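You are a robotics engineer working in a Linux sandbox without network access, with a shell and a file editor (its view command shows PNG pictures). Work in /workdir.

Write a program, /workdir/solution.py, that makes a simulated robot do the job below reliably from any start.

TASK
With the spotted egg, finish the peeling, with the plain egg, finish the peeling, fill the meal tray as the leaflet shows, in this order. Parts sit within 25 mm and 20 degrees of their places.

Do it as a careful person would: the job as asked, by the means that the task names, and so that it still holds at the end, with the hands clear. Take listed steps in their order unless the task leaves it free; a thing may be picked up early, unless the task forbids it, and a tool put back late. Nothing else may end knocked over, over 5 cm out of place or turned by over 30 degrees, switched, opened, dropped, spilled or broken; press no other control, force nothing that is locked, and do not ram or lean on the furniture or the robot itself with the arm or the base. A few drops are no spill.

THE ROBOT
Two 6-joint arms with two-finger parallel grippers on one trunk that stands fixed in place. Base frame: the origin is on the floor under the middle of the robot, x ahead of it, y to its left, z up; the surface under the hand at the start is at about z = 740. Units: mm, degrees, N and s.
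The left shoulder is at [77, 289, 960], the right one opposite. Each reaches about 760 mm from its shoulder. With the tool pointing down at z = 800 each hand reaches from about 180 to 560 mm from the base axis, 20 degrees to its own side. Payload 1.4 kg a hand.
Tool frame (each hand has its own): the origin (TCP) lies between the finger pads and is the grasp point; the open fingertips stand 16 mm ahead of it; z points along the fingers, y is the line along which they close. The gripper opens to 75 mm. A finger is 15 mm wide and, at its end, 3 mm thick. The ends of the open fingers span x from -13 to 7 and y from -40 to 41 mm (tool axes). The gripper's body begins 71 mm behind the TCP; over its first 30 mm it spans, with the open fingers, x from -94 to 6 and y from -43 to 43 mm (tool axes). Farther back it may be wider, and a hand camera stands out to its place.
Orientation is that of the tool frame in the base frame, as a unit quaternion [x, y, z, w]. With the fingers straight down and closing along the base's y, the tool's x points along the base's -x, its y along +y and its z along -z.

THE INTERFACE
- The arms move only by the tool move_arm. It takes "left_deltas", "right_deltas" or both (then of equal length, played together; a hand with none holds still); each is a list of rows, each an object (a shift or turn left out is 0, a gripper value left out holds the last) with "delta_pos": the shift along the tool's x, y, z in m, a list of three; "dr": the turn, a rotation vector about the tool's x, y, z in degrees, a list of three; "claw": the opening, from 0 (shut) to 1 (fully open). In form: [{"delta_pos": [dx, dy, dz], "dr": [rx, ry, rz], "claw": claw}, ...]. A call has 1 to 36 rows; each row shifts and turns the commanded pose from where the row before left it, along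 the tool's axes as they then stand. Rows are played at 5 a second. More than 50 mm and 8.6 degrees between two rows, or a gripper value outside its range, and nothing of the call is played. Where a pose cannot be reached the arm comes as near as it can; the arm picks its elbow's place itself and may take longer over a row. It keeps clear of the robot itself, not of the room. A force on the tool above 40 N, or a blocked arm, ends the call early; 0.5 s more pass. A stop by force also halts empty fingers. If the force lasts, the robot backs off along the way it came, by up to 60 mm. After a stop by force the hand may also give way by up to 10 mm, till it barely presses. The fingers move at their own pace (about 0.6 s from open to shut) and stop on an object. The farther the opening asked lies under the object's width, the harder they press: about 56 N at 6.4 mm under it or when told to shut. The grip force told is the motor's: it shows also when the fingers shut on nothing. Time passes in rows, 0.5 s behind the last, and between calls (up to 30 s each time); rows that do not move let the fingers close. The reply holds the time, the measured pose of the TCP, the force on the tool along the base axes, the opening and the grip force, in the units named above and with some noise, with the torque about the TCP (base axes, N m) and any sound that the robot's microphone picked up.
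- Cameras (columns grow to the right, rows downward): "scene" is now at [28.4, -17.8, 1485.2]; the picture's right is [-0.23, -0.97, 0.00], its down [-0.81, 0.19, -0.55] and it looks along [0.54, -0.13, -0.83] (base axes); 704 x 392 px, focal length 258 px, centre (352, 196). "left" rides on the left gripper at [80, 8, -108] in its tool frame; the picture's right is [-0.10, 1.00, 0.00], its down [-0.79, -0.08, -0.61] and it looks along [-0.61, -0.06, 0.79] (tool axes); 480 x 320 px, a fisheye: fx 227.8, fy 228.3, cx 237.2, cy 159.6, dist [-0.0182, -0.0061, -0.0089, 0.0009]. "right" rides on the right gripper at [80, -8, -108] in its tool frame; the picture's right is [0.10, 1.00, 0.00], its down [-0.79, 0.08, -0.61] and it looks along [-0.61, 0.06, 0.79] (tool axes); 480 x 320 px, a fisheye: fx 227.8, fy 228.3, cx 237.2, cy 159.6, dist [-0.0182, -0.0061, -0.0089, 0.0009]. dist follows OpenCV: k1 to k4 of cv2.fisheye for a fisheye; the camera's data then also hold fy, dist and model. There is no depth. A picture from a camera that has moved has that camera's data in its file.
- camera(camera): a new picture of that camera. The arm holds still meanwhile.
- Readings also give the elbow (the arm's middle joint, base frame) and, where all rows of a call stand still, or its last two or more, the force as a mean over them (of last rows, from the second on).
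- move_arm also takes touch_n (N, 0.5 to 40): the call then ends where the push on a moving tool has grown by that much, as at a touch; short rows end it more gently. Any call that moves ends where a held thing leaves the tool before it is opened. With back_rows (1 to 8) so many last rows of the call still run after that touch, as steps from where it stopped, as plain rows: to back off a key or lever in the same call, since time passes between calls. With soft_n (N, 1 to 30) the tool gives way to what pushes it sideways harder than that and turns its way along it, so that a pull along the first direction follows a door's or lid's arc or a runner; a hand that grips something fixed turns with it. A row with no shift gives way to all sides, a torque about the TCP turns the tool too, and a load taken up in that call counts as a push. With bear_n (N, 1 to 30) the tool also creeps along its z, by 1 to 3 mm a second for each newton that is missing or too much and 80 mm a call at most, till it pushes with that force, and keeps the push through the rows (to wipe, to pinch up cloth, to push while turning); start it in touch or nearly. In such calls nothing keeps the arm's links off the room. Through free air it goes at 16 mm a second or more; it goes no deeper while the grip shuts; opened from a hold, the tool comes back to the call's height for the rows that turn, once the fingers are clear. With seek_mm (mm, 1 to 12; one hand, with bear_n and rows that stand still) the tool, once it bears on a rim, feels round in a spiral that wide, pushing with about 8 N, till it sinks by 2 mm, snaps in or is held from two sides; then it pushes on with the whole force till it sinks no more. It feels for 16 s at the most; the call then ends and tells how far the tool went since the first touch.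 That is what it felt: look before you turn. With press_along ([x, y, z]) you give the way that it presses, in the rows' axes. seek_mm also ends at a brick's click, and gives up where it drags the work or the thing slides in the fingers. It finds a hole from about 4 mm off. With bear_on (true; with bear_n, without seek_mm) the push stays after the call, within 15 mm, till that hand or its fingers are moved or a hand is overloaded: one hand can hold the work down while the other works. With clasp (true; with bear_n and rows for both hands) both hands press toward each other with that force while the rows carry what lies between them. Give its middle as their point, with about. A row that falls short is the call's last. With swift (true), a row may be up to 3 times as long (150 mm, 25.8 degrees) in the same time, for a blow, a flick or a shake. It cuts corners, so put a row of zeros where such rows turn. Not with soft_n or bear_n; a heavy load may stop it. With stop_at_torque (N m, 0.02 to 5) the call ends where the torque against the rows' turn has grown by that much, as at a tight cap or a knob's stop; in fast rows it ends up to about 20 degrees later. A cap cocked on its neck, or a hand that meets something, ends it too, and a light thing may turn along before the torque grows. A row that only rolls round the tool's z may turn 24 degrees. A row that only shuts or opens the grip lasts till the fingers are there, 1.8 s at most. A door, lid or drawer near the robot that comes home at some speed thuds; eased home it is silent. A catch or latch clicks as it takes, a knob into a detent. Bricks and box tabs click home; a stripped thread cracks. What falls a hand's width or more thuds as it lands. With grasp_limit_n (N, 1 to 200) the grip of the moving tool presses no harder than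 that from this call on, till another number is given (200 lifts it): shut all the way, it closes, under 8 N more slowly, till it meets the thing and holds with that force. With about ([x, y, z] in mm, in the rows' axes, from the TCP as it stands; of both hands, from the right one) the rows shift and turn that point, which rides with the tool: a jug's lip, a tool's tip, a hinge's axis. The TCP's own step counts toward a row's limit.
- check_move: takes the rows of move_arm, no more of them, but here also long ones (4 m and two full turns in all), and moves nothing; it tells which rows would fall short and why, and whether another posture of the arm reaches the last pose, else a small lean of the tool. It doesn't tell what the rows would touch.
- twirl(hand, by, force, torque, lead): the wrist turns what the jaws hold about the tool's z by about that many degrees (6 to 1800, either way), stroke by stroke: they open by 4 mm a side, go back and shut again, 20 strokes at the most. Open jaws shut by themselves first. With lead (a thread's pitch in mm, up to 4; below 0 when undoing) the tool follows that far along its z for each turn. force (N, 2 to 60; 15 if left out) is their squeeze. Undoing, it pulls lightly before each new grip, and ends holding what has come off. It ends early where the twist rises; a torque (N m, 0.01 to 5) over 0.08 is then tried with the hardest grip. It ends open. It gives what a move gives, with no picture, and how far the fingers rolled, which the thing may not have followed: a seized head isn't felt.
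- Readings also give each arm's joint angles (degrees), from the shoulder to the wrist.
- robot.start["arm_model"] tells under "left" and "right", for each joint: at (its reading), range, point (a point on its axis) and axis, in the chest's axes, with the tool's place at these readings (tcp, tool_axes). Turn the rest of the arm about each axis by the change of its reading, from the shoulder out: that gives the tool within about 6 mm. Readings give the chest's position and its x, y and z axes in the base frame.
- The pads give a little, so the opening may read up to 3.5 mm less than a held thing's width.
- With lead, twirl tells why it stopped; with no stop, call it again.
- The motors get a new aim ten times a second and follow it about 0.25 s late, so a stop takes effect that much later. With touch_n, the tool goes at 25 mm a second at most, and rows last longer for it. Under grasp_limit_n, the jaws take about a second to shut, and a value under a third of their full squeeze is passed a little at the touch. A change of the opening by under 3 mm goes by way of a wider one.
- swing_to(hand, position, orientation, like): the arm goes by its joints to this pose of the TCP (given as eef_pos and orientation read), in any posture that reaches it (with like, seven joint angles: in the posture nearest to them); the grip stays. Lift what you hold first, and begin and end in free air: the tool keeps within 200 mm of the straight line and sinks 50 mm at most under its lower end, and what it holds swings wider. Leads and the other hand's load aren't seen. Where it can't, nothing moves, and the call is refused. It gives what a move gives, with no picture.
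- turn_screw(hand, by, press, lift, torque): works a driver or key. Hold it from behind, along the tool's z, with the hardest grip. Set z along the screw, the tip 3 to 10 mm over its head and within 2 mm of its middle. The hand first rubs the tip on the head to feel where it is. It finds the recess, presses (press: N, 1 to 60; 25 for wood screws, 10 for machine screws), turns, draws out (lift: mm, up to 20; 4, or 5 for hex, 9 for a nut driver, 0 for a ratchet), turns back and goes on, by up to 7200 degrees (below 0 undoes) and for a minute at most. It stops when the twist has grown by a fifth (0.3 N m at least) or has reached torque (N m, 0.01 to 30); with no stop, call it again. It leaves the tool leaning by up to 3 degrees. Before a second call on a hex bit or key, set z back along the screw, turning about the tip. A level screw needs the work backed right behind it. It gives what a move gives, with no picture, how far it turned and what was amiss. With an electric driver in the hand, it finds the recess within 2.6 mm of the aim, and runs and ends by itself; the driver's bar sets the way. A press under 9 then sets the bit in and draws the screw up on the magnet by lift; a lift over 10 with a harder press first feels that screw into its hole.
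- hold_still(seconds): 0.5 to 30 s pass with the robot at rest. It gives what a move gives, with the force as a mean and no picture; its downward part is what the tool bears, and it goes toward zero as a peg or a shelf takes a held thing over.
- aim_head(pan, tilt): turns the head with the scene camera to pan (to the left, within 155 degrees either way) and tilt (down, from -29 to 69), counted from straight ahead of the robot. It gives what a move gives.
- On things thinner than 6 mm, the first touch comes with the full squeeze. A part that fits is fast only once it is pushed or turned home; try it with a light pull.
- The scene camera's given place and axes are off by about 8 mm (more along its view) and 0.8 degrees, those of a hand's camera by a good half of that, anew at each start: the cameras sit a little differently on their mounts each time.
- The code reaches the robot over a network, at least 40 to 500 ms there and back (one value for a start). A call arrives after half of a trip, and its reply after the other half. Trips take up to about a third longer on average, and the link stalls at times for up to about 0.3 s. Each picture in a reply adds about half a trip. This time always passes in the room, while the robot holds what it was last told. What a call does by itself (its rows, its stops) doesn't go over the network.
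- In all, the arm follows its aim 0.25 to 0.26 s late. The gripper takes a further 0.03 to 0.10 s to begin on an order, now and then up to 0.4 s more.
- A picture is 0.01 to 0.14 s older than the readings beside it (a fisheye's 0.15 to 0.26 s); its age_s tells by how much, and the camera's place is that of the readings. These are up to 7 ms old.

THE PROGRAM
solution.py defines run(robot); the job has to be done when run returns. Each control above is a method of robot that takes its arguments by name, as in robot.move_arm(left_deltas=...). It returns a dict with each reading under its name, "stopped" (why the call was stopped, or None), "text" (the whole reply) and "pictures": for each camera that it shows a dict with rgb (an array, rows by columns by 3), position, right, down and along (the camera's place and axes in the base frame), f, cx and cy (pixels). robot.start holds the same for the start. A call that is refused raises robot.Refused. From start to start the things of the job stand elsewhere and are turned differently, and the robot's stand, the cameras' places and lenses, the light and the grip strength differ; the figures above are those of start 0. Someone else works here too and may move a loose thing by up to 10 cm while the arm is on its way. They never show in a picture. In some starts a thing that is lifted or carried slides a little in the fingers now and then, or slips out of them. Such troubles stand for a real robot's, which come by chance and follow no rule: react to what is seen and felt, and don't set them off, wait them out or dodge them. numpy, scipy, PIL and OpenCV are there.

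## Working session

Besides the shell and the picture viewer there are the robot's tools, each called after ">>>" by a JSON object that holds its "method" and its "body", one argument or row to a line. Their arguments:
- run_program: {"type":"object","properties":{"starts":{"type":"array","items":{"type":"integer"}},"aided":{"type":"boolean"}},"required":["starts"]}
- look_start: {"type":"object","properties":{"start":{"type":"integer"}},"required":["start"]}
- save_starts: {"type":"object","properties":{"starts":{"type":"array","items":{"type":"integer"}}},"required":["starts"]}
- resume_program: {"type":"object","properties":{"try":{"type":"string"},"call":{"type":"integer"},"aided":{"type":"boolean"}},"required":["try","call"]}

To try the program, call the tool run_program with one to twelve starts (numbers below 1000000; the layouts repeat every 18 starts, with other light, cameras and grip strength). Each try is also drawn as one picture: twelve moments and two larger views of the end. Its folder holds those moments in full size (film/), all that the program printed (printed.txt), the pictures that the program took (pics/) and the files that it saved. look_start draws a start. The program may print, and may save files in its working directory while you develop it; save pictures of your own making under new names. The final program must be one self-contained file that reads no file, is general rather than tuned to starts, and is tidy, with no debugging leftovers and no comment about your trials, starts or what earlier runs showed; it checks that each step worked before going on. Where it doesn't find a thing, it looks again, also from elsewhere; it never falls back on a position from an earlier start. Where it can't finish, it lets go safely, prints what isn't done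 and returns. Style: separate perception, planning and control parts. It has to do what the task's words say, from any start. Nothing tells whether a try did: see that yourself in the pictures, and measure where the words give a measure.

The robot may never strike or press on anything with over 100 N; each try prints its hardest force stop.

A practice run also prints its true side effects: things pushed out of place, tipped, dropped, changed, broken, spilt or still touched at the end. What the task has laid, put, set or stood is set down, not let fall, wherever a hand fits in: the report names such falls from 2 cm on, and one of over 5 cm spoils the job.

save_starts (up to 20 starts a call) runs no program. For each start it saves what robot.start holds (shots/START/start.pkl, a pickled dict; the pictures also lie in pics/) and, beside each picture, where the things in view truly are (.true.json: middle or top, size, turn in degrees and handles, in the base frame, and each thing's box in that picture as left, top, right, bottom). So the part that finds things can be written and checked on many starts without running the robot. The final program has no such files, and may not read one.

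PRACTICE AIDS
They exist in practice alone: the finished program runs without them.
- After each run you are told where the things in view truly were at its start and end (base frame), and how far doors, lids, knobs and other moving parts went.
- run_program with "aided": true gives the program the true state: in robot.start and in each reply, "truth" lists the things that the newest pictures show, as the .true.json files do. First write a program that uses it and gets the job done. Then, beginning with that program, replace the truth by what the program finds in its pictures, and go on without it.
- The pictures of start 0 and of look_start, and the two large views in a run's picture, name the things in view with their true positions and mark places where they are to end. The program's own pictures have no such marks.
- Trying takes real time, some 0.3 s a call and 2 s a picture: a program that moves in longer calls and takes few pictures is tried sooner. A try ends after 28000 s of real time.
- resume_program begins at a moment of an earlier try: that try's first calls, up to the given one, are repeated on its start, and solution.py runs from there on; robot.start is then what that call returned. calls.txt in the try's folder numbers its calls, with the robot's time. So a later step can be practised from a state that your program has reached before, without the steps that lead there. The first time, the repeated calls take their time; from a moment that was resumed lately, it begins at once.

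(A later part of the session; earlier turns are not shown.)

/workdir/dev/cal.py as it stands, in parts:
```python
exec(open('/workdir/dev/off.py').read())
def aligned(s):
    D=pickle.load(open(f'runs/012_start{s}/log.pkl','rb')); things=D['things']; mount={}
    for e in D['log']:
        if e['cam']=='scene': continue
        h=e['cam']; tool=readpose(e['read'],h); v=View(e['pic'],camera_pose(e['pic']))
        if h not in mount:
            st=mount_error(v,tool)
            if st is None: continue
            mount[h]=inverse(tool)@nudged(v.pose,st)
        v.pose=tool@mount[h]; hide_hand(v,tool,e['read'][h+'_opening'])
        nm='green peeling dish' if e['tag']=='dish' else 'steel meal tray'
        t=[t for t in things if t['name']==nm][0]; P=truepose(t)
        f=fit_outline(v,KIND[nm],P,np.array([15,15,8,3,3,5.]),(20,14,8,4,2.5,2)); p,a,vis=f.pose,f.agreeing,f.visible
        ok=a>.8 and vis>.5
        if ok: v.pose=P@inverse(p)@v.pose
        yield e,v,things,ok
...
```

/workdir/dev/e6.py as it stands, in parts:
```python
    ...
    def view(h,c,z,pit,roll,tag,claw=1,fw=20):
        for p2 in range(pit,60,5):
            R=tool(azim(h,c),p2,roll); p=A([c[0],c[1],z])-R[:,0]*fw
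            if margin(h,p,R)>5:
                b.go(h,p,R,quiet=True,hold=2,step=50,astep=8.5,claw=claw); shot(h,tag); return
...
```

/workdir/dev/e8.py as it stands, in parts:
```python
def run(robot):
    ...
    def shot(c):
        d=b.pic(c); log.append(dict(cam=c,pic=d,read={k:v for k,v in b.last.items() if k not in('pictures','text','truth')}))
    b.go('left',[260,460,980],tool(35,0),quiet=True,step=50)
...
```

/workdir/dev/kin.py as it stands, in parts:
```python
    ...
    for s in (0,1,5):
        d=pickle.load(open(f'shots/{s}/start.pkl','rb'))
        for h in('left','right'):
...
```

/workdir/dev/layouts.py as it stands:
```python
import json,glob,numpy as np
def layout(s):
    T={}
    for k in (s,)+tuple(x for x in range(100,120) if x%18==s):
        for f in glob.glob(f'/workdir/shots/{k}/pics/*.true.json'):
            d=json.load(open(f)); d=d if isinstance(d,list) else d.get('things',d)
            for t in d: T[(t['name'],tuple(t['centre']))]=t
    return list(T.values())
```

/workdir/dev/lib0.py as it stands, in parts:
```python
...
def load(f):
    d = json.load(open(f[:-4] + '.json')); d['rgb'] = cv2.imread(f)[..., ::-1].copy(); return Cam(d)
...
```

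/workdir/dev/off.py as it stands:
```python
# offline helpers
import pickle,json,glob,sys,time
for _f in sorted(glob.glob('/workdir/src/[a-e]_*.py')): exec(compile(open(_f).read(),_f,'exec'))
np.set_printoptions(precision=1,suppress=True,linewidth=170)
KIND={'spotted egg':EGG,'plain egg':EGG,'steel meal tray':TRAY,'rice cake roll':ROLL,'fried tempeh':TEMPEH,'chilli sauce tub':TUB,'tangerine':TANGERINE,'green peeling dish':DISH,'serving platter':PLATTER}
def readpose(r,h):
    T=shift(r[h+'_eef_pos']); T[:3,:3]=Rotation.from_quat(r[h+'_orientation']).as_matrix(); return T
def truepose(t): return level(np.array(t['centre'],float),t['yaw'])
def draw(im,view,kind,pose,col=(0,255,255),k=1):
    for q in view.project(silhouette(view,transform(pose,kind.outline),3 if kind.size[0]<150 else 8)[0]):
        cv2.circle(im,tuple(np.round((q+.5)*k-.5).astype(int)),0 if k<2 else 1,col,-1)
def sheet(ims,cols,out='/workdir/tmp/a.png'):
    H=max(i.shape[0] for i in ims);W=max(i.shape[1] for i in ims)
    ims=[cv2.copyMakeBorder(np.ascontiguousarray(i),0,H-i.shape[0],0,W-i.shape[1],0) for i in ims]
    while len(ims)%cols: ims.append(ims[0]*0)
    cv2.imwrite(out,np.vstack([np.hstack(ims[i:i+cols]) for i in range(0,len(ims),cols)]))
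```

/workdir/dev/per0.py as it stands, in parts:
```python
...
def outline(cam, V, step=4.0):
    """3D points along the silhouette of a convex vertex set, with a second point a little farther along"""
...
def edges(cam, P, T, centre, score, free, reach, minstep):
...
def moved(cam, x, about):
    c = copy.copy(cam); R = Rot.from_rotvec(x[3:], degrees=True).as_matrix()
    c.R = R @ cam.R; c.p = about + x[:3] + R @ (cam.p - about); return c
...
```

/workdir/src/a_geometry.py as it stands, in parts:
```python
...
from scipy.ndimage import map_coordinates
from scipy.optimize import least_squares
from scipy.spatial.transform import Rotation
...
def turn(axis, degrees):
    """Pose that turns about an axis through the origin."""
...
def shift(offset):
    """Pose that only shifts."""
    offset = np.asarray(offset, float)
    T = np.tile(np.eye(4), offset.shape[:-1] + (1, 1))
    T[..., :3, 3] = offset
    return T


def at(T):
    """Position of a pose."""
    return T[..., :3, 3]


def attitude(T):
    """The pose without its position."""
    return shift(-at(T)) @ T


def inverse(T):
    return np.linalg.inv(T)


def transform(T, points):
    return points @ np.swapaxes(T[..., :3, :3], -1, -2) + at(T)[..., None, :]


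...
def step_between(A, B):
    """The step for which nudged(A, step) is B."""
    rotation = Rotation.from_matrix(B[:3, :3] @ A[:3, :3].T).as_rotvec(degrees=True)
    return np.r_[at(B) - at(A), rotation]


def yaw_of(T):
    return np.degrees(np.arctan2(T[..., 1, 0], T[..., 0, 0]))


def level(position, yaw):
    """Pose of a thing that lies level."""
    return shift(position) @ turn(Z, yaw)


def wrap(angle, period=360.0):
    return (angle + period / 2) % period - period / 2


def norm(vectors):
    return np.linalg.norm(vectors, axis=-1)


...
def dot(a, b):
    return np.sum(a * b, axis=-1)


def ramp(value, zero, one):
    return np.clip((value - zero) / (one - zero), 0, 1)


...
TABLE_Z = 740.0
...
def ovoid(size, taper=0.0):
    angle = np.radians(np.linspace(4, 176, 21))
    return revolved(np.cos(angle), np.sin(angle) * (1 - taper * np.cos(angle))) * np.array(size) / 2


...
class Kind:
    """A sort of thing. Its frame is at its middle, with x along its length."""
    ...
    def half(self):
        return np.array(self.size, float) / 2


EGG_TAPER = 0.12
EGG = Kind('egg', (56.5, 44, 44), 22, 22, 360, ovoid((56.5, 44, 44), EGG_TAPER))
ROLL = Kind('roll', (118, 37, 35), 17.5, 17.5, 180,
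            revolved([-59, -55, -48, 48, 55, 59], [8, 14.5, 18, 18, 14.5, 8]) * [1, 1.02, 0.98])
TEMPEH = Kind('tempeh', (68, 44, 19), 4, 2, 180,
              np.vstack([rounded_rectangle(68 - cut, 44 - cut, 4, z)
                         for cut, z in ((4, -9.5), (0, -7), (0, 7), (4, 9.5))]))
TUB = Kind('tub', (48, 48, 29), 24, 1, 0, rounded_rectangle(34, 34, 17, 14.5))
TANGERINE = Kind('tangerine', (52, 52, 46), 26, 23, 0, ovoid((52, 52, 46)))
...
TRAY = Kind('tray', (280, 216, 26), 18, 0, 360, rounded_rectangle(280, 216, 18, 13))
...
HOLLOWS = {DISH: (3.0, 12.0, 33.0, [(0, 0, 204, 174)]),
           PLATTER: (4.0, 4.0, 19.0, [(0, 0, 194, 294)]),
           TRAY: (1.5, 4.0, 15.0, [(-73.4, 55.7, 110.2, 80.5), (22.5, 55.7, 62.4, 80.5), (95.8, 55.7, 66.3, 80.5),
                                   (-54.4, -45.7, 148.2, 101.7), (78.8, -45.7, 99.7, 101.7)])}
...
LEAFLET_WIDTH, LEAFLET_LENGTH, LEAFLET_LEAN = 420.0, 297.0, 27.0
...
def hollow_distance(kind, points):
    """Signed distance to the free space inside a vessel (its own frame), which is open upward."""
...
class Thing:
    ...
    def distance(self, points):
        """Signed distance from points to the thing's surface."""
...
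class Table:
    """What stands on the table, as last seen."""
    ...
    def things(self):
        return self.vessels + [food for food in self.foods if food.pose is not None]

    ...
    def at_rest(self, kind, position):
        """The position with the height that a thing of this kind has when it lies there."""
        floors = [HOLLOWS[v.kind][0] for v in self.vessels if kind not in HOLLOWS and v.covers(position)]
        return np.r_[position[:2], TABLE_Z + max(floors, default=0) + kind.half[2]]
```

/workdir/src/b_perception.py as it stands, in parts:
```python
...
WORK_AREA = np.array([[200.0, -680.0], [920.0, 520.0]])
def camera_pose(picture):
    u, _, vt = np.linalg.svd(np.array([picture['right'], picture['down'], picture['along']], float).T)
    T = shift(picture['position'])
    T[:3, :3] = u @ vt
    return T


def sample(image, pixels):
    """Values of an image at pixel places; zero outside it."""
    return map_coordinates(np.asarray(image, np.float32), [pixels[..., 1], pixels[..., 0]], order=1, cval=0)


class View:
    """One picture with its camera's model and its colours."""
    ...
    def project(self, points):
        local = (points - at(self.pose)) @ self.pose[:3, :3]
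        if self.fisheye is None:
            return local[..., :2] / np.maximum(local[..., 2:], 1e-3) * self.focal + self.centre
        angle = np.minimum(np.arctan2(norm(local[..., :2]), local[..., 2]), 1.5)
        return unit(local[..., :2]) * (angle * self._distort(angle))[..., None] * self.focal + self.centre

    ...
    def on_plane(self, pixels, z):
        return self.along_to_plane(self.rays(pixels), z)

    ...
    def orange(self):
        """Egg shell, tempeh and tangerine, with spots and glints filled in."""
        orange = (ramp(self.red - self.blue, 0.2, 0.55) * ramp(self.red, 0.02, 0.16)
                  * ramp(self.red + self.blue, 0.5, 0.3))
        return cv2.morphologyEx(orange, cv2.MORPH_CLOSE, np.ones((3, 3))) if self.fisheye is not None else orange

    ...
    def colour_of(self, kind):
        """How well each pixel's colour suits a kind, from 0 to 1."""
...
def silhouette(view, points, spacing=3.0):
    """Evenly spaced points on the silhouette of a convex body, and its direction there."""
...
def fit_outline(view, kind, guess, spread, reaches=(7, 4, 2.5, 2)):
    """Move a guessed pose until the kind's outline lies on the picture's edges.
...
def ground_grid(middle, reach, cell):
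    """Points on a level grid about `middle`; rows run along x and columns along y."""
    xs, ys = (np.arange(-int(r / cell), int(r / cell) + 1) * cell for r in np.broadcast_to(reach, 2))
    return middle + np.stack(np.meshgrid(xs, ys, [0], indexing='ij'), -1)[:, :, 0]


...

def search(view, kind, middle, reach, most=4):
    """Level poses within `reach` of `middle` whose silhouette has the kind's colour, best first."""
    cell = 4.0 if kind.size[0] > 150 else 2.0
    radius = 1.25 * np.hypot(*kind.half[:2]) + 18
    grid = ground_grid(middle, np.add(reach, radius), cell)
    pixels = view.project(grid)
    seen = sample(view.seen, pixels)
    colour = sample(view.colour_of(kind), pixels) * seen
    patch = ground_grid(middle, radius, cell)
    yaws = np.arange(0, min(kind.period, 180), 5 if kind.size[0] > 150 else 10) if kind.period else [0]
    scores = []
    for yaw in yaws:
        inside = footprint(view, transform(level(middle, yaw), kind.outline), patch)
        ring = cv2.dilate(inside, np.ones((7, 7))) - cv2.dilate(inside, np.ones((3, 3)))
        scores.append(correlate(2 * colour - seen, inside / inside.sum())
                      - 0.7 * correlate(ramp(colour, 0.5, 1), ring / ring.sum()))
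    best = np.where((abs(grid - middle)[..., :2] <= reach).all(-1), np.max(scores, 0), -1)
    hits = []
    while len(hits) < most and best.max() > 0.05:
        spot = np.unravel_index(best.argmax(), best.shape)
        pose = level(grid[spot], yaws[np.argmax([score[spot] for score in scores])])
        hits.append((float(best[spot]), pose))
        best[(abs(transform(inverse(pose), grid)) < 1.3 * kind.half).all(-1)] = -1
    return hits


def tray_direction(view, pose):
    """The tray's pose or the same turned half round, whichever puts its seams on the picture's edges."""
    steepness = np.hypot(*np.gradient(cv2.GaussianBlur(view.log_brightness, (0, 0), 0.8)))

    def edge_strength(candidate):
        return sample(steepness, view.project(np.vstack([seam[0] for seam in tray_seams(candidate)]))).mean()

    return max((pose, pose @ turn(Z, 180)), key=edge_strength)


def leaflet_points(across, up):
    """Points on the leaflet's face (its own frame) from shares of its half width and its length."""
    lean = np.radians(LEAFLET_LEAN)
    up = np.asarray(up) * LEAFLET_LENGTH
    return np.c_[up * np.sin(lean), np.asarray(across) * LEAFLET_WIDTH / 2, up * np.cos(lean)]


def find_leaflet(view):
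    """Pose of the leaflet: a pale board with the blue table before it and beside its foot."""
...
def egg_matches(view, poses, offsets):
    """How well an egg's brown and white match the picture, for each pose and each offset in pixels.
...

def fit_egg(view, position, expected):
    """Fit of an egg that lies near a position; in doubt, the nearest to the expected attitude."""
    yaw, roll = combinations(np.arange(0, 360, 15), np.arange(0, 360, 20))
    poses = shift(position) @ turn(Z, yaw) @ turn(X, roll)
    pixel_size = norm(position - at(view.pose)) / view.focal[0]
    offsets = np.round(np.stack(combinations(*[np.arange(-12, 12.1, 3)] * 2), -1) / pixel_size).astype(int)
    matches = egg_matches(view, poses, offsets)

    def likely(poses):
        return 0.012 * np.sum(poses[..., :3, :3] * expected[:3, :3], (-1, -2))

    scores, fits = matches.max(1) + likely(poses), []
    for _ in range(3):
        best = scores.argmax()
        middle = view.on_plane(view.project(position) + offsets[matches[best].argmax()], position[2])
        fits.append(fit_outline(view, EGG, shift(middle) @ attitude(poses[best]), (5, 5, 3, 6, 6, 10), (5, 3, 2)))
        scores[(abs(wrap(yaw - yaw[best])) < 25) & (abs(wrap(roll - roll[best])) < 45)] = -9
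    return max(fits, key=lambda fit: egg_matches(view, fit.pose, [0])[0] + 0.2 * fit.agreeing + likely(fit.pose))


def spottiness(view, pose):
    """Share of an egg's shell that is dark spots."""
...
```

View /workdir/tmp/a.png

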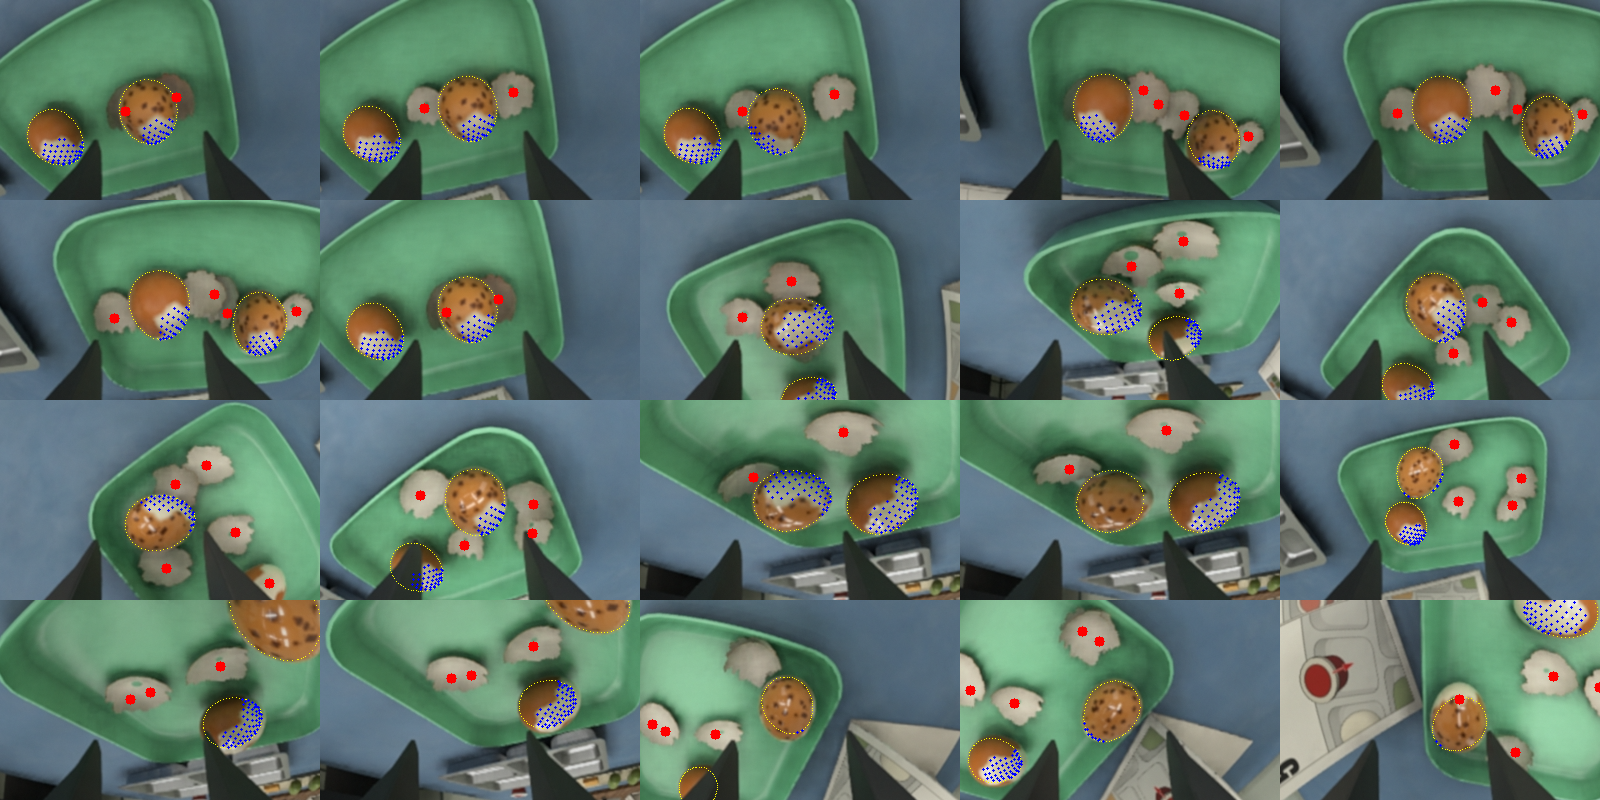

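```bash
cd /workdir && python - <<'EOF'
a=open('src/a_geometry.py').read()
a=a.replace("EGG = Kind('egg', (56.5, 44, 44), 22, 22, 360, ovoid((56.5, 44, 44), EGG_TAPER))","EGG = Kind('egg', (56.5, 44, 44), 22, 22, 360, ovoid((56, 43.4, 43.4), EGG_TAPER))")
a=a.replace("from scipy.optimize import least_squares","from scipy.optimize import least_squares, linear_sum_assignment")
open('src/a_geometry.py','w').write(a)
b=open('src/b_perception.py').read()
b=b.replace("def fit_egg(view, position, expected):","def fit_egg(view, position, expected, spread):").replace("(5, 5, 3, 6, 6, 10), (5, 3, 2)))","spread, (5, 3, 2)))")
b=b.replace("def search(view, kind, middle, reach, most=4):","def search(view, kind, middle, reach, leaflet=None, most=4):")
b=b.replace("""    seen = sample(view.seen, pixels)
    colour = sample(view.colour_of(kind), pixels) * seen
""","""    seen = sample(view.seen, pixels)
    if leaflet is not None:
        seen *= ~behind_leaflet(view, leaflet, grid)
    colour = sample(view.colour_of(kind), pixels) * seen
""")
b=b.replace("def search(view, kind,",'''def behind_leaflet(view, leaflet, points):
    """Which points the leaflet, with its printed foods, hides from the camera."""
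    face = inverse(leaflet @ turn(Y, LEAFLET_LEAN))
    points, camera = transform(face, points), at(face @ view.pose)
    share = camera[0] / np.minimum(camera[0] - points[..., :1], -1e-6)
    crossing = camera + share * (points - camera)
    return (points[..., 0] > 0) & (abs(crossing[..., 1]) < LEAFLET_WIDTH / 2 + 10) & (crossing[..., 2] < LEAFLET_LENGTH + 10)


def search(view, kind,''')
b+='''

# ---------------------------------------------------------------- keeping track of the table

def share_in_view(view, thing):
    return sample(view.seen, view.project(silhouette(view, transform(thing.pose, thing.kind.outline))[0])).mean()


def is_plausible(view, kind, fit):
    """Whether a fit has the kind's outline and colour."""
    middle = kind.outline.mean(0)
    shrunk = transform(fit.pose, middle + (kind.outline - middle) * (0.93 if kind in HOLLOWS else 0.6))
    pixels = view.project(silhouette(view, shrunk)[0])
    seen = sample(view.seen, pixels)
    coloured = dot(sample(view.colour_of(kind), pixels), seen) > 0.5 * seen.sum()
    return (coloured and fit.visible > 0.3 and fit.agreeing > (0.5 if kind is EGG else 0.62)
            and (kind is not EGG or egg_matches(view, fit.pose, [0])[0] > 0.15))


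def turned_like(pose, kind, earlier):
    """Of a level pose and the same turned half round, the one nearer to an earlier pose."""
    flip = earlier is not None and kind.period > 0 and dot(pose[:3, 0], earlier[:3, 0]) < 0
    return pose @ turn(Z, 180) if flip else pose


def fit_close_up(view, table, thing, guess, doubt):
    """Fit of a thing in a hand's picture, from a guess; `doubt` is that of the view's height and tilt."""
    kind = thing.kind
    if kind is EGG:
        return fit_egg(view, table.at_rest(kind, at(guess)), thing.pose, (5, 5, doubt[0], 4, 4, 10))
    guess = level(table.at_rest(kind, at(guess)), yaw_of(turned_like(guess, kind, thing.pose)))
    tilt = doubt[1] if kind in HOLLOWS else 0.1
    return fit_outline(view, kind, guess, (15, 15, doubt[0], tilt, tilt, 8 if kind.period else 0.1),
                       (20, 12, 7, 4, 2.5, 2) if kind in HOLLOWS else (12, 7, 4, 2.5, 2))


def find_close_up(view, table, thing, doubt, reach):
    """Fit of a thing where it last was or, failing that, within reach of there; None if there is none."""
    def acceptable(fit):
        taken = any(other is not thing and other.pose is not None and thing.kind not in HOLLOWS
                    and other.distance(at(fit.pose)[None])[0] < 0 for other in table.foods)
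        return is_plausible(view, thing.kind, fit) and not taken

    def quality(fit):
        return fit.agreeing + 0.3 * fit.visible

    fits = list(filter(acceptable, [fit_close_up(view, table, thing, thing.pose, doubt)]))
    if reach and not (fits and fits[0].agreeing > (0.7 if thing.kind is EGG else 0.8)):
        hits = search(view, thing.kind, at(thing.pose), reach, table.leaflet, 1 if thing.kind in HOLLOWS else 3)
        fits += filter(acceptable, (fit_close_up(view, table, thing, pose, doubt) for _, pose in hits))
    return max(fits, key=quality, default=None)


def levelling_step(table, thing, pose, tool):
    """The rise and the tilt of the tool that would show a thing, seen at `pose`, level and at rest."""
    position = table.at_rest(thing.kind, at(pose))
    level_pose = level(position, yaw_of(pose)) if thing.kind in HOLLOWS else shift(position) @ attitude(pose)
    return step_between(tool, level_pose @ inverse(pose) @ tool) * [0, 0, 1, 1, 1, 0]


def note_pose(table, thing, pose):
    position = table.at_rest(thing.kind, at(pose))
    thing.pose = shift(position) @ attitude(pose) if thing.kind is EGG else level(position, yaw_of(pose))


def tell_eggs_apart(view, table):
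    """Give the eggs, both in view, each other's pose if the plain one has the more spots."""
    spotted, plain = table.eggs
    if spottiness(view, plain.pose) > spottiness(view, spotted.pose) + 0.015:
        spotted.pose, plain.pose = plain.pose, spotted.pose


def colour_misfit(view, kind, pose):
    """How far the colour at a pose lies from that of the kind, for the kinds that are all orange."""
    typical = {EGG: -0.48, TEMPEH: -0.63, TANGERINE: -0.9}
    pixels = view.project(transform(pose, 0.5 * kind.outline))
    return abs(np.median(sample(view.blue, pixels)) - typical[kind]) if kind in typical else 0.0


def find_alike(view, table, things):
    """Rough poses for things of one colour anywhere on the table, as far as they can be seen."""
    middle, reach = WORK_AREA.mean(0), np.ptp(WORK_AREA, axis=0) / 2
    places, costs = [], {}
    for kind in dict.fromkeys(thing.kind for thing in things):
        for score, pose in search(view, kind, np.r_[middle, TABLE_Z + kind.half[2]], reach, table.leaflet, len(things) + 2):
            position = view.on_plane(view.project(at(pose)), table.at_rest(kind, at(pose))[2])
            fit = fit_outline(view, kind, shift(position) @ attitude(pose), (8, 8, 0.1, 0.1, 0.1, 8), (4, 2.5, 2))
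            place = next((k for k, other in enumerate(places) if norm(other - position) < 25), len(places))
            if place == len(places):
                places.append(position)
            costs[kind, place] = (colour_misfit(view, kind, fit.pose) - score - 0.5 * fit.agreeing, fit.pose)
    matrix = np.full((len(things), len(places) + len(things)), 0.5)
    for row, thing in enumerate(things):
        expected = table.dish.pose if thing.pose is None and thing.kind is EGG else thing.pose
        for place, position in enumerate(places):
            strayed = 0.5 if expected is None else ramp(norm((position - at(expected))[:2]), 0, 200)
            matrix[row, place] = costs.get((thing.kind, place), [9])[0] + 0.8 * strayed
    return {things[row]: costs[things[row].kind, place][1]
            for row, place in zip(*linear_sum_assignment(matrix)) if place < len(places)}


def survey(view, table, held=None):
    """Update the table from a picture of the scene camera, and return the things that it shows.
    A pose known from close up is kept unless the thing has clearly moved."""
    if table.leaflet is None:
        table.leaflet = find_leaflet(view)
    foods = [food for food in table.foods if food is not held]
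    shown = []
    for group in ([table.dish], [table.tray], [table.platter], *([food for food in foods if food.kind in kinds]
                  for kinds in ((ROLL,), (TUB,), (EGG, TEMPEH, TANGERINE)))):
        for thing, pose in find_alike(view, table, group).items():
            shown.append(thing)
            if thing.pose is None and thing.kind is TRAY:
                pose = tray_direction(view, pose)
            if thing.pose is None or norm((at(pose) - at(thing.pose))[:2]) > 35:
                note_pose(table, thing, turned_like(pose, thing.kind, thing.pose))
    return shown
'''
open('src/b_perception.py','w').write(b)
EOF
cat > tmp/t.py <<'EOF'
exec(open('/workdir/dev/off.py').read()); exec(open('/workdir/dev/layouts.py').read())
def rep(tag,pic,L):
    t0=time.time(); v=View(pic,camera_pose(pic)); tb=Table(); sh=survey(v,tb); out=[]
    for th in [tb.dish,tb.tray,tb.platter]+tb.foods:
        if th.pose is None: out.append(th.kind.name[:4]+' --'); continue
        t=min((t for t in L if KIND.get(t['name']) is th.kind),key=lambda t:norm(at(th.pose)-t['centre']))
        d=norm(at(th.pose)-t['centre']); dy=wrap(yaw_of(th.pose)-t['yaw'],th.kind.period) if th.kind.period and th.kind is not EGG else 0
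        out.append('%s %d%s'%(th.kind.name[:4],d,'/%d'%dy if abs(dy)>4 else ''))
    lf=None if tb.leaflet is None else (transform(tb.leaflet,np.array([[96.5,0,0]]))[0,:2].round().tolist(),round(yaw_of(tb.leaflet)))
    print(tag,' '.join(out),lf,'%.1fs'%(time.time()-t0))
for s in (1,2,3,5,13):
    D=pickle.load(open(f'runs/012_start{s}/log.pkl','rb')); rep(s,D['log'][0]['pic'],layout(s))
for s in list(range(0,18))+[100,101,102,103]:
    rep('u%d'%s,pickle.load(open(f'shots/{s}/start.pkl','rb'))['pictures']['scene'],layout(s%18))
EOF
python tmp/t.py
```

```text
1 dish 16 tray 13 plat 13 egg 12 egg 12 roll 9 roll 10 temp 12 tub 10 tang 13 ([861.0, -168.0], -1) 9.8s
2 dish 26 tray 10 plat 8 egg 29 egg 25 roll 12 roll 9 temp 11 tub 13 tang 10 ([899.0, 77.0], 0) 9.3s
3 dish 8 tray 1 plat 3 egg 12 egg 9 roll 5 roll 3 temp 1 tub 4 tang 3 ([793.0, 87.0], -10) 9.9s
5 dish 2 tray 9/-179 plat 12 egg 7 egg 7 roll 17 roll 16 temp 13 tub 17 tang 7 ([846.0, -41.0], 1) 10.3s
13 dish 18 tray 15 plat 14 egg 15 egg 15 roll 12 roll 16 temp 15 tub 18 tang 15 ([849.0, 12.0], 3) 10.2s
u0 dish -- tray 17 plat 20 egg 482 egg 510 roll 23 roll 22 temp -- tub 19 tang 20 ([831.0, -19.0], 8) 12.0s
u1 dish 17 tray 14 plat 14 egg -- egg 524 roll 15 roll 9 temp 12 tub 11 tang 14 ([861.0, -168.0], -1) 11.8s
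u2 dish 18 tray 13 plat 11 egg -- egg 27 roll 17 roll 14 temp 14 tub 19 tang 13 ([904.0, 80.0], 2) 12.4s
u3 dish -- tray 3 plat 4 egg 12 egg 505 roll 5 roll 6 temp 2 tub 5 tang 4 ([795.0, 83.0], -10) 13.6s
u4 dish 12 tray 7 plat 9 egg -- egg 493 roll 50/8 roll -- temp 51/-75 tub 20 tang 11 ([703.0, -427.0], 40) 14.4s
u5 dish 10 tray 8/-179 plat 12 egg 6 egg 567 roll 16 roll 15 temp 13 tub 17 tang 11 ([846.0, -41.0], 1) 13.5s
u6 dish 7 tray 4 plat 0 egg 9 egg 485 roll 1 roll 4 temp 3 tub 1 tang 1 ([876.0, 45.0], -1) 17.4s
u7 dish 25 tray 22 plat 25 egg 24 egg 484 roll 33 roll 16 temp 26 tub 29 tang 26 ([821.0, -29.0], 1) 11.3s
u8 dish -- tray 8 plat 9 egg 477 egg 17 roll 13 roll -- temp 8 tub 11 tang 6 ([857.0, -86.0], -10) 13.5s
u9 dish 8 tray 1 plat 1 egg -- egg 0 roll 3 roll 3 temp 3 tub 0 tang 0 ([872.0, 40.0], 4) 10.2s
u10 dish -- tray 17 plat 15 egg 534 egg 613 roll 15 roll 13 temp 18/5 tub 12 tang 13 ([825.0, -53.0], -6) 10.1s
u11 dish 11 tray 9 plat 11 egg 517 egg 3 roll 13 roll 14 temp 11 tub 8 tang 9 ([886.0, -44.0], -1) 10.0s
u12 dish -- tray 10 plat 13 egg 454 egg 9 roll 14 roll 16 temp 13 tub 8 tang 12 ([856.0, 12.0], 3) 10.1s
u13 dish 18 tray 16 plat 14 egg 21 egg 469 roll 12 roll 17 temp 15 tub 18 tang 14 ([854.0, -36.0], 4) 10.3s
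u14 dish -- tray 2 plat 4 egg 9 egg 515 roll 6 roll 38/-46 temp 5 tub 4 tang 3 ([974.0, 61.0], -5) 10.1s
u15 dish -- tray 29 plat 29 egg 589 egg 517 roll 30 roll -- temp 24 tub 28 tang 26 ([856.0, -64.0], 5) 9.9s
u16 dish 24 tray 20 plat 23 egg 623 egg -- roll 27 roll 29/-7 temp -- tub 22 tang 23 ([876.0, -174.0], 2) 9.8s
u17 dish 15 tray 12 plat 11 egg 11 egg 10 roll 8 roll 68/72 temp -- tub 7 tang 10 ([817.0, 45.0], -13) 9.6s
u100 dish 3 tray 1 plat 5 egg 305 egg -- roll 32 roll 50/-65 temp 5 tub 10 tang 3 ([851.0, -51.0], -5) 9.1s
u101 dish 27/-89 tray 20 plat 22 egg -- egg -- roll 19 roll 20 temp 15 tub 16 tang 19 ([866.0, -21.0], -1) 8.1s
u102 dish 10 tray 11 plat 10 egg 6 egg 438 roll 12 roll 13/-4 temp 20/-88 tub 5 tang 10 ([841.0, 26.0], 3) 9.2s
u103 dish 6 tray 14 plat 16 egg 362 egg 11 roll -- roll -- temp 13 tub 11 tang 12 ([1073.0, -496.0], -1) 8.2s
```

```bash
cd /workdir && python - <<'EOF'
b=open('src/b_perception.py').read()
i=b.index("def tray_direction"); j=b.index("def leaflet_points")
b=b[:i]+'''def tray_direction(view, pose):
    """The empty tray's pose or the same turned half round, whichever leaves the floors free of edges."""
    steepness = np.hypot(*np.gradient(view.log_brightness))
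    floors = ground_grid(np.zeros(3), TRAY.half[:2], 4.0).reshape(-1, 3)
    floors = floors[hollow_distance(TRAY, floors + 100 * Z) < -16]

    def roughness(candidate):
        pixels = view.project(transform(candidate, floors))
        return dot(sample(steepness, pixels), sample(view.seen, pixels)) / (sample(view.seen, pixels).sum() + 1)

    return min((pose, pose @ turn(Z, 180)), key=roughness)


'''+b[j:]
b=b.replace("    cell = 4.0 if kind.size[0] > 150 else 2.0\n","    cell = (5.0 if kind in HOLLOWS else 2.5) * (1 if view.fisheye is not None else 1.3)\n")
b=b.replace("5 if kind.size[0] > 150 else 10) if kind.period else [0]","{ROLL: 10, TEMPEH: 15, EGG: 30}.get(kind, 6)) if kind.period else [0]")
b=b.replace("ring = cv2.dilate(inside, np.ones((7, 7))) - cv2.dilate(inside, np.ones((3, 3)))","ring = cv2.dilate(inside, np.ones((7, 7))) - cv2.dilate(inside, np.ones((3, 3)))")
b=b.replace("""            costs[kind, place] = (colour_misfit(view, kind, fit.pose) - score - 0.5 * fit.agreeing, fit.pose)
""","""            costs[kind, place] = (colour_misfit(view, kind, fit.pose) - score - 0.5 * fit.agreeing, fit.pose)
            DBG.append((kind,fit,score,colour_misfit(view, kind, fit.pose)))
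""")
open('src/b_perception.py','w').write(b)
EOF
cat > tmp/t.py <<'EOF'
exec(open('/workdir/dev/off.py').read()); exec(open('/workdir/dev/layouts.py').read())
R={}
def rep(tag,pic,L):
    global DBG; DBG=[]
    t0=time.time(); v=View(pic,camera_pose(pic)); tb=Table(); sh=survey(v,tb)
    t=[t for t in L if KIND.get(t['name']) is TRAY][0]
    print(tag,'ok' if abs(wrap(yaw_of(tb.tray.pose)-t['yaw']))<9 else 'FLIP','%.0fs'%(time.time()-t0),end='; ')
    for k,f,sc,cm in DBG:
        t=min((t for t in L if t['name'] in KIND and (KIND[t['name']] in HOLLOWS)==(k in HOLLOWS)),key=lambda t:norm(at(f.pose)-t['centre']))
        lab=KIND[t['name']].name if norm(at(f.pose)-t['centre'])<36 else 'none'
        R.setdefault((k.name,lab),[]).append((sc,f.agreeing,f.visible,cm))
for s in (1,2,3,5,13):
    D=pickle.load(open(f'runs/012_start{s}/log.pkl','rb')); rep(s,D['log'][0]['pic'],layout(s))
for s in list(range(0,18)):
    rep('u%d'%s,pickle.load(open(f'shots/{s}/start.pkl','rb'))['pictures']['scene'],layout(s%18))
print()
for k,v in sorted(R.items()):
    v=np.array(v)*100; print(k,len(v),*[n+str(np.percentile(v[:,i],[0,15,50,85,100]).round().astype(int)) for i,n in enumerate(('sc','agr','vis','col'))])
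EOF
python tmp/t.py
```

```text
1 ok 5s; 2 ok 4s; 3 ok 4s; 5 ok 5s; 13 ok 5s; u0 ok 4s; u1 ok 5s; u2 ok 6s; u3 ok 5s; u4 ok 6s; u5 ok 5s; u6 ok 5s; u7 ok 4s; u8 ok 4s; u9 ok 5s; u10 ok 7s; u11 ok 5s; u12 ok 4s; u13 ok 5s; u14 ok 4s; u15 ok 4s; u16 ok 4s; u17 ok 4s; 
('dish', 'dish') 16 sc[ 8 17 30 71 73] agr[ 49  64  90 100 100] vis[ 42  44  56 100 100] col[0 0 0 0 0]
('egg', 'egg') 25 sc[18 28 49 59 67] agr[ 31  58  88  94 100] vis[ 15  41  83 100 100] col[ 2  5 14 40 50]
('egg', 'none') 24 sc[11 15 22 28 91] agr[ 4  5 10 23 52] vis[ 55  79 100 100 100] col[ 6 13 32 37 49]
('egg', 'tangerine') 50 sc[11 18 36 93 97] agr[ 3  6 16 67 96] vis[ 52  92 100 100 100] col[ 2 25 43 56 75]
('egg', 'tempeh') 38 sc[13 25 72 80 86] agr[ 6 16 56 67 80] vis[ 51  97 100 100 100] col[ 1  7 16 18 47]
('egg', 'tub') 1 sc[13 13 13 13 13] agr[27 27 27 27 27] vis[100 100 100 100 100] col[38 38 38 38 38]
('platter', 'none') 12 sc[ 5  6 16 19 26] agr[ 1  7 19 42 76] vis[ 12  49  74  91 100] col[0 0 0 0 0]
('platter', 'platter') 23 sc[19 29 46 62 67] agr[ 56  74  87 100 100] vis[ 51  63 100 100 100] col[0 0 0 0 0]
('platter', 'tray') 2 sc[5 6 7 7 8] agr[60 61 63 64 65] vis[70 71 73 75 76] col[0 0 0 0 0]
('roll', 'none') 13 sc[ 6 10 18 35 36] agr[17 37 43 48 54] vis[ 27  42 100 100 100] col[0 0 0 0 0]
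('roll', 'roll') 45 sc[ 7 39 70 86 89] agr[ 28  73  95 100 100] vis[ 36  90 100 100 100] col[0 0 0 0 0]
('tangerine', 'egg') 15 sc[ 5  9 15 22 28] agr[49 55 60 88 92] vis[ 27  33 100 100 100] col[41 44 46 57 90]
('tangerine', 'none') 1 sc[82 82 82 82 82] agr[51 51 51 51 51] vis[100 100 100 100 100] col[32 32 32 32 32]
('tangerine', 'tangerine') 24 sc[19 80 90 94 95] agr[10 66 76 84 99] vis[ 60  91 100 100 100] col[ 8 11 19 28 41]
('tangerine', 'tempeh') 26 sc[ 6 15 61 70 73] agr[33 55 68 72 82] vis[ 48 100 100 100 100] col[23 24 26 29 84]
('tempeh', 'egg') 4 sc[ 6  7  9 14 17] agr[74 77 85 89 89] vis[19 19 20 36 48] col[44 49 56 62 65]
('tempeh', 'tangerine') 24 sc[16 47 52 58 62] agr[34 41 45 53 70] vis[ 50  67 100 100 100] col[ 3 15 35 43 48]
('tempeh', 'tempeh') 23 sc[11 36 57 89 91] agr[ 17  88  99 100 100] vis[ 40 100 100 100 100] col[ 1  1  3  5 60]
('tray', 'none') 45 sc[ 5 13 32 59 68] agr[ 0  3 12 24 44] vis[ 46  64  81  99 100] col[0 0 0 0 0]
('tray', 'tray') 23 sc[68 80 90 95 98] agr[ 44  57  81 100 100] vis[ 53  76  99 100 100] col[0 0 0 0 0]
('tub', 'tub') 22 sc[ 7 27 42 54 61] agr[ 73  98 100 100 100] vis[ 52 100 100 100 100] col[0 0 0 0 0]
```

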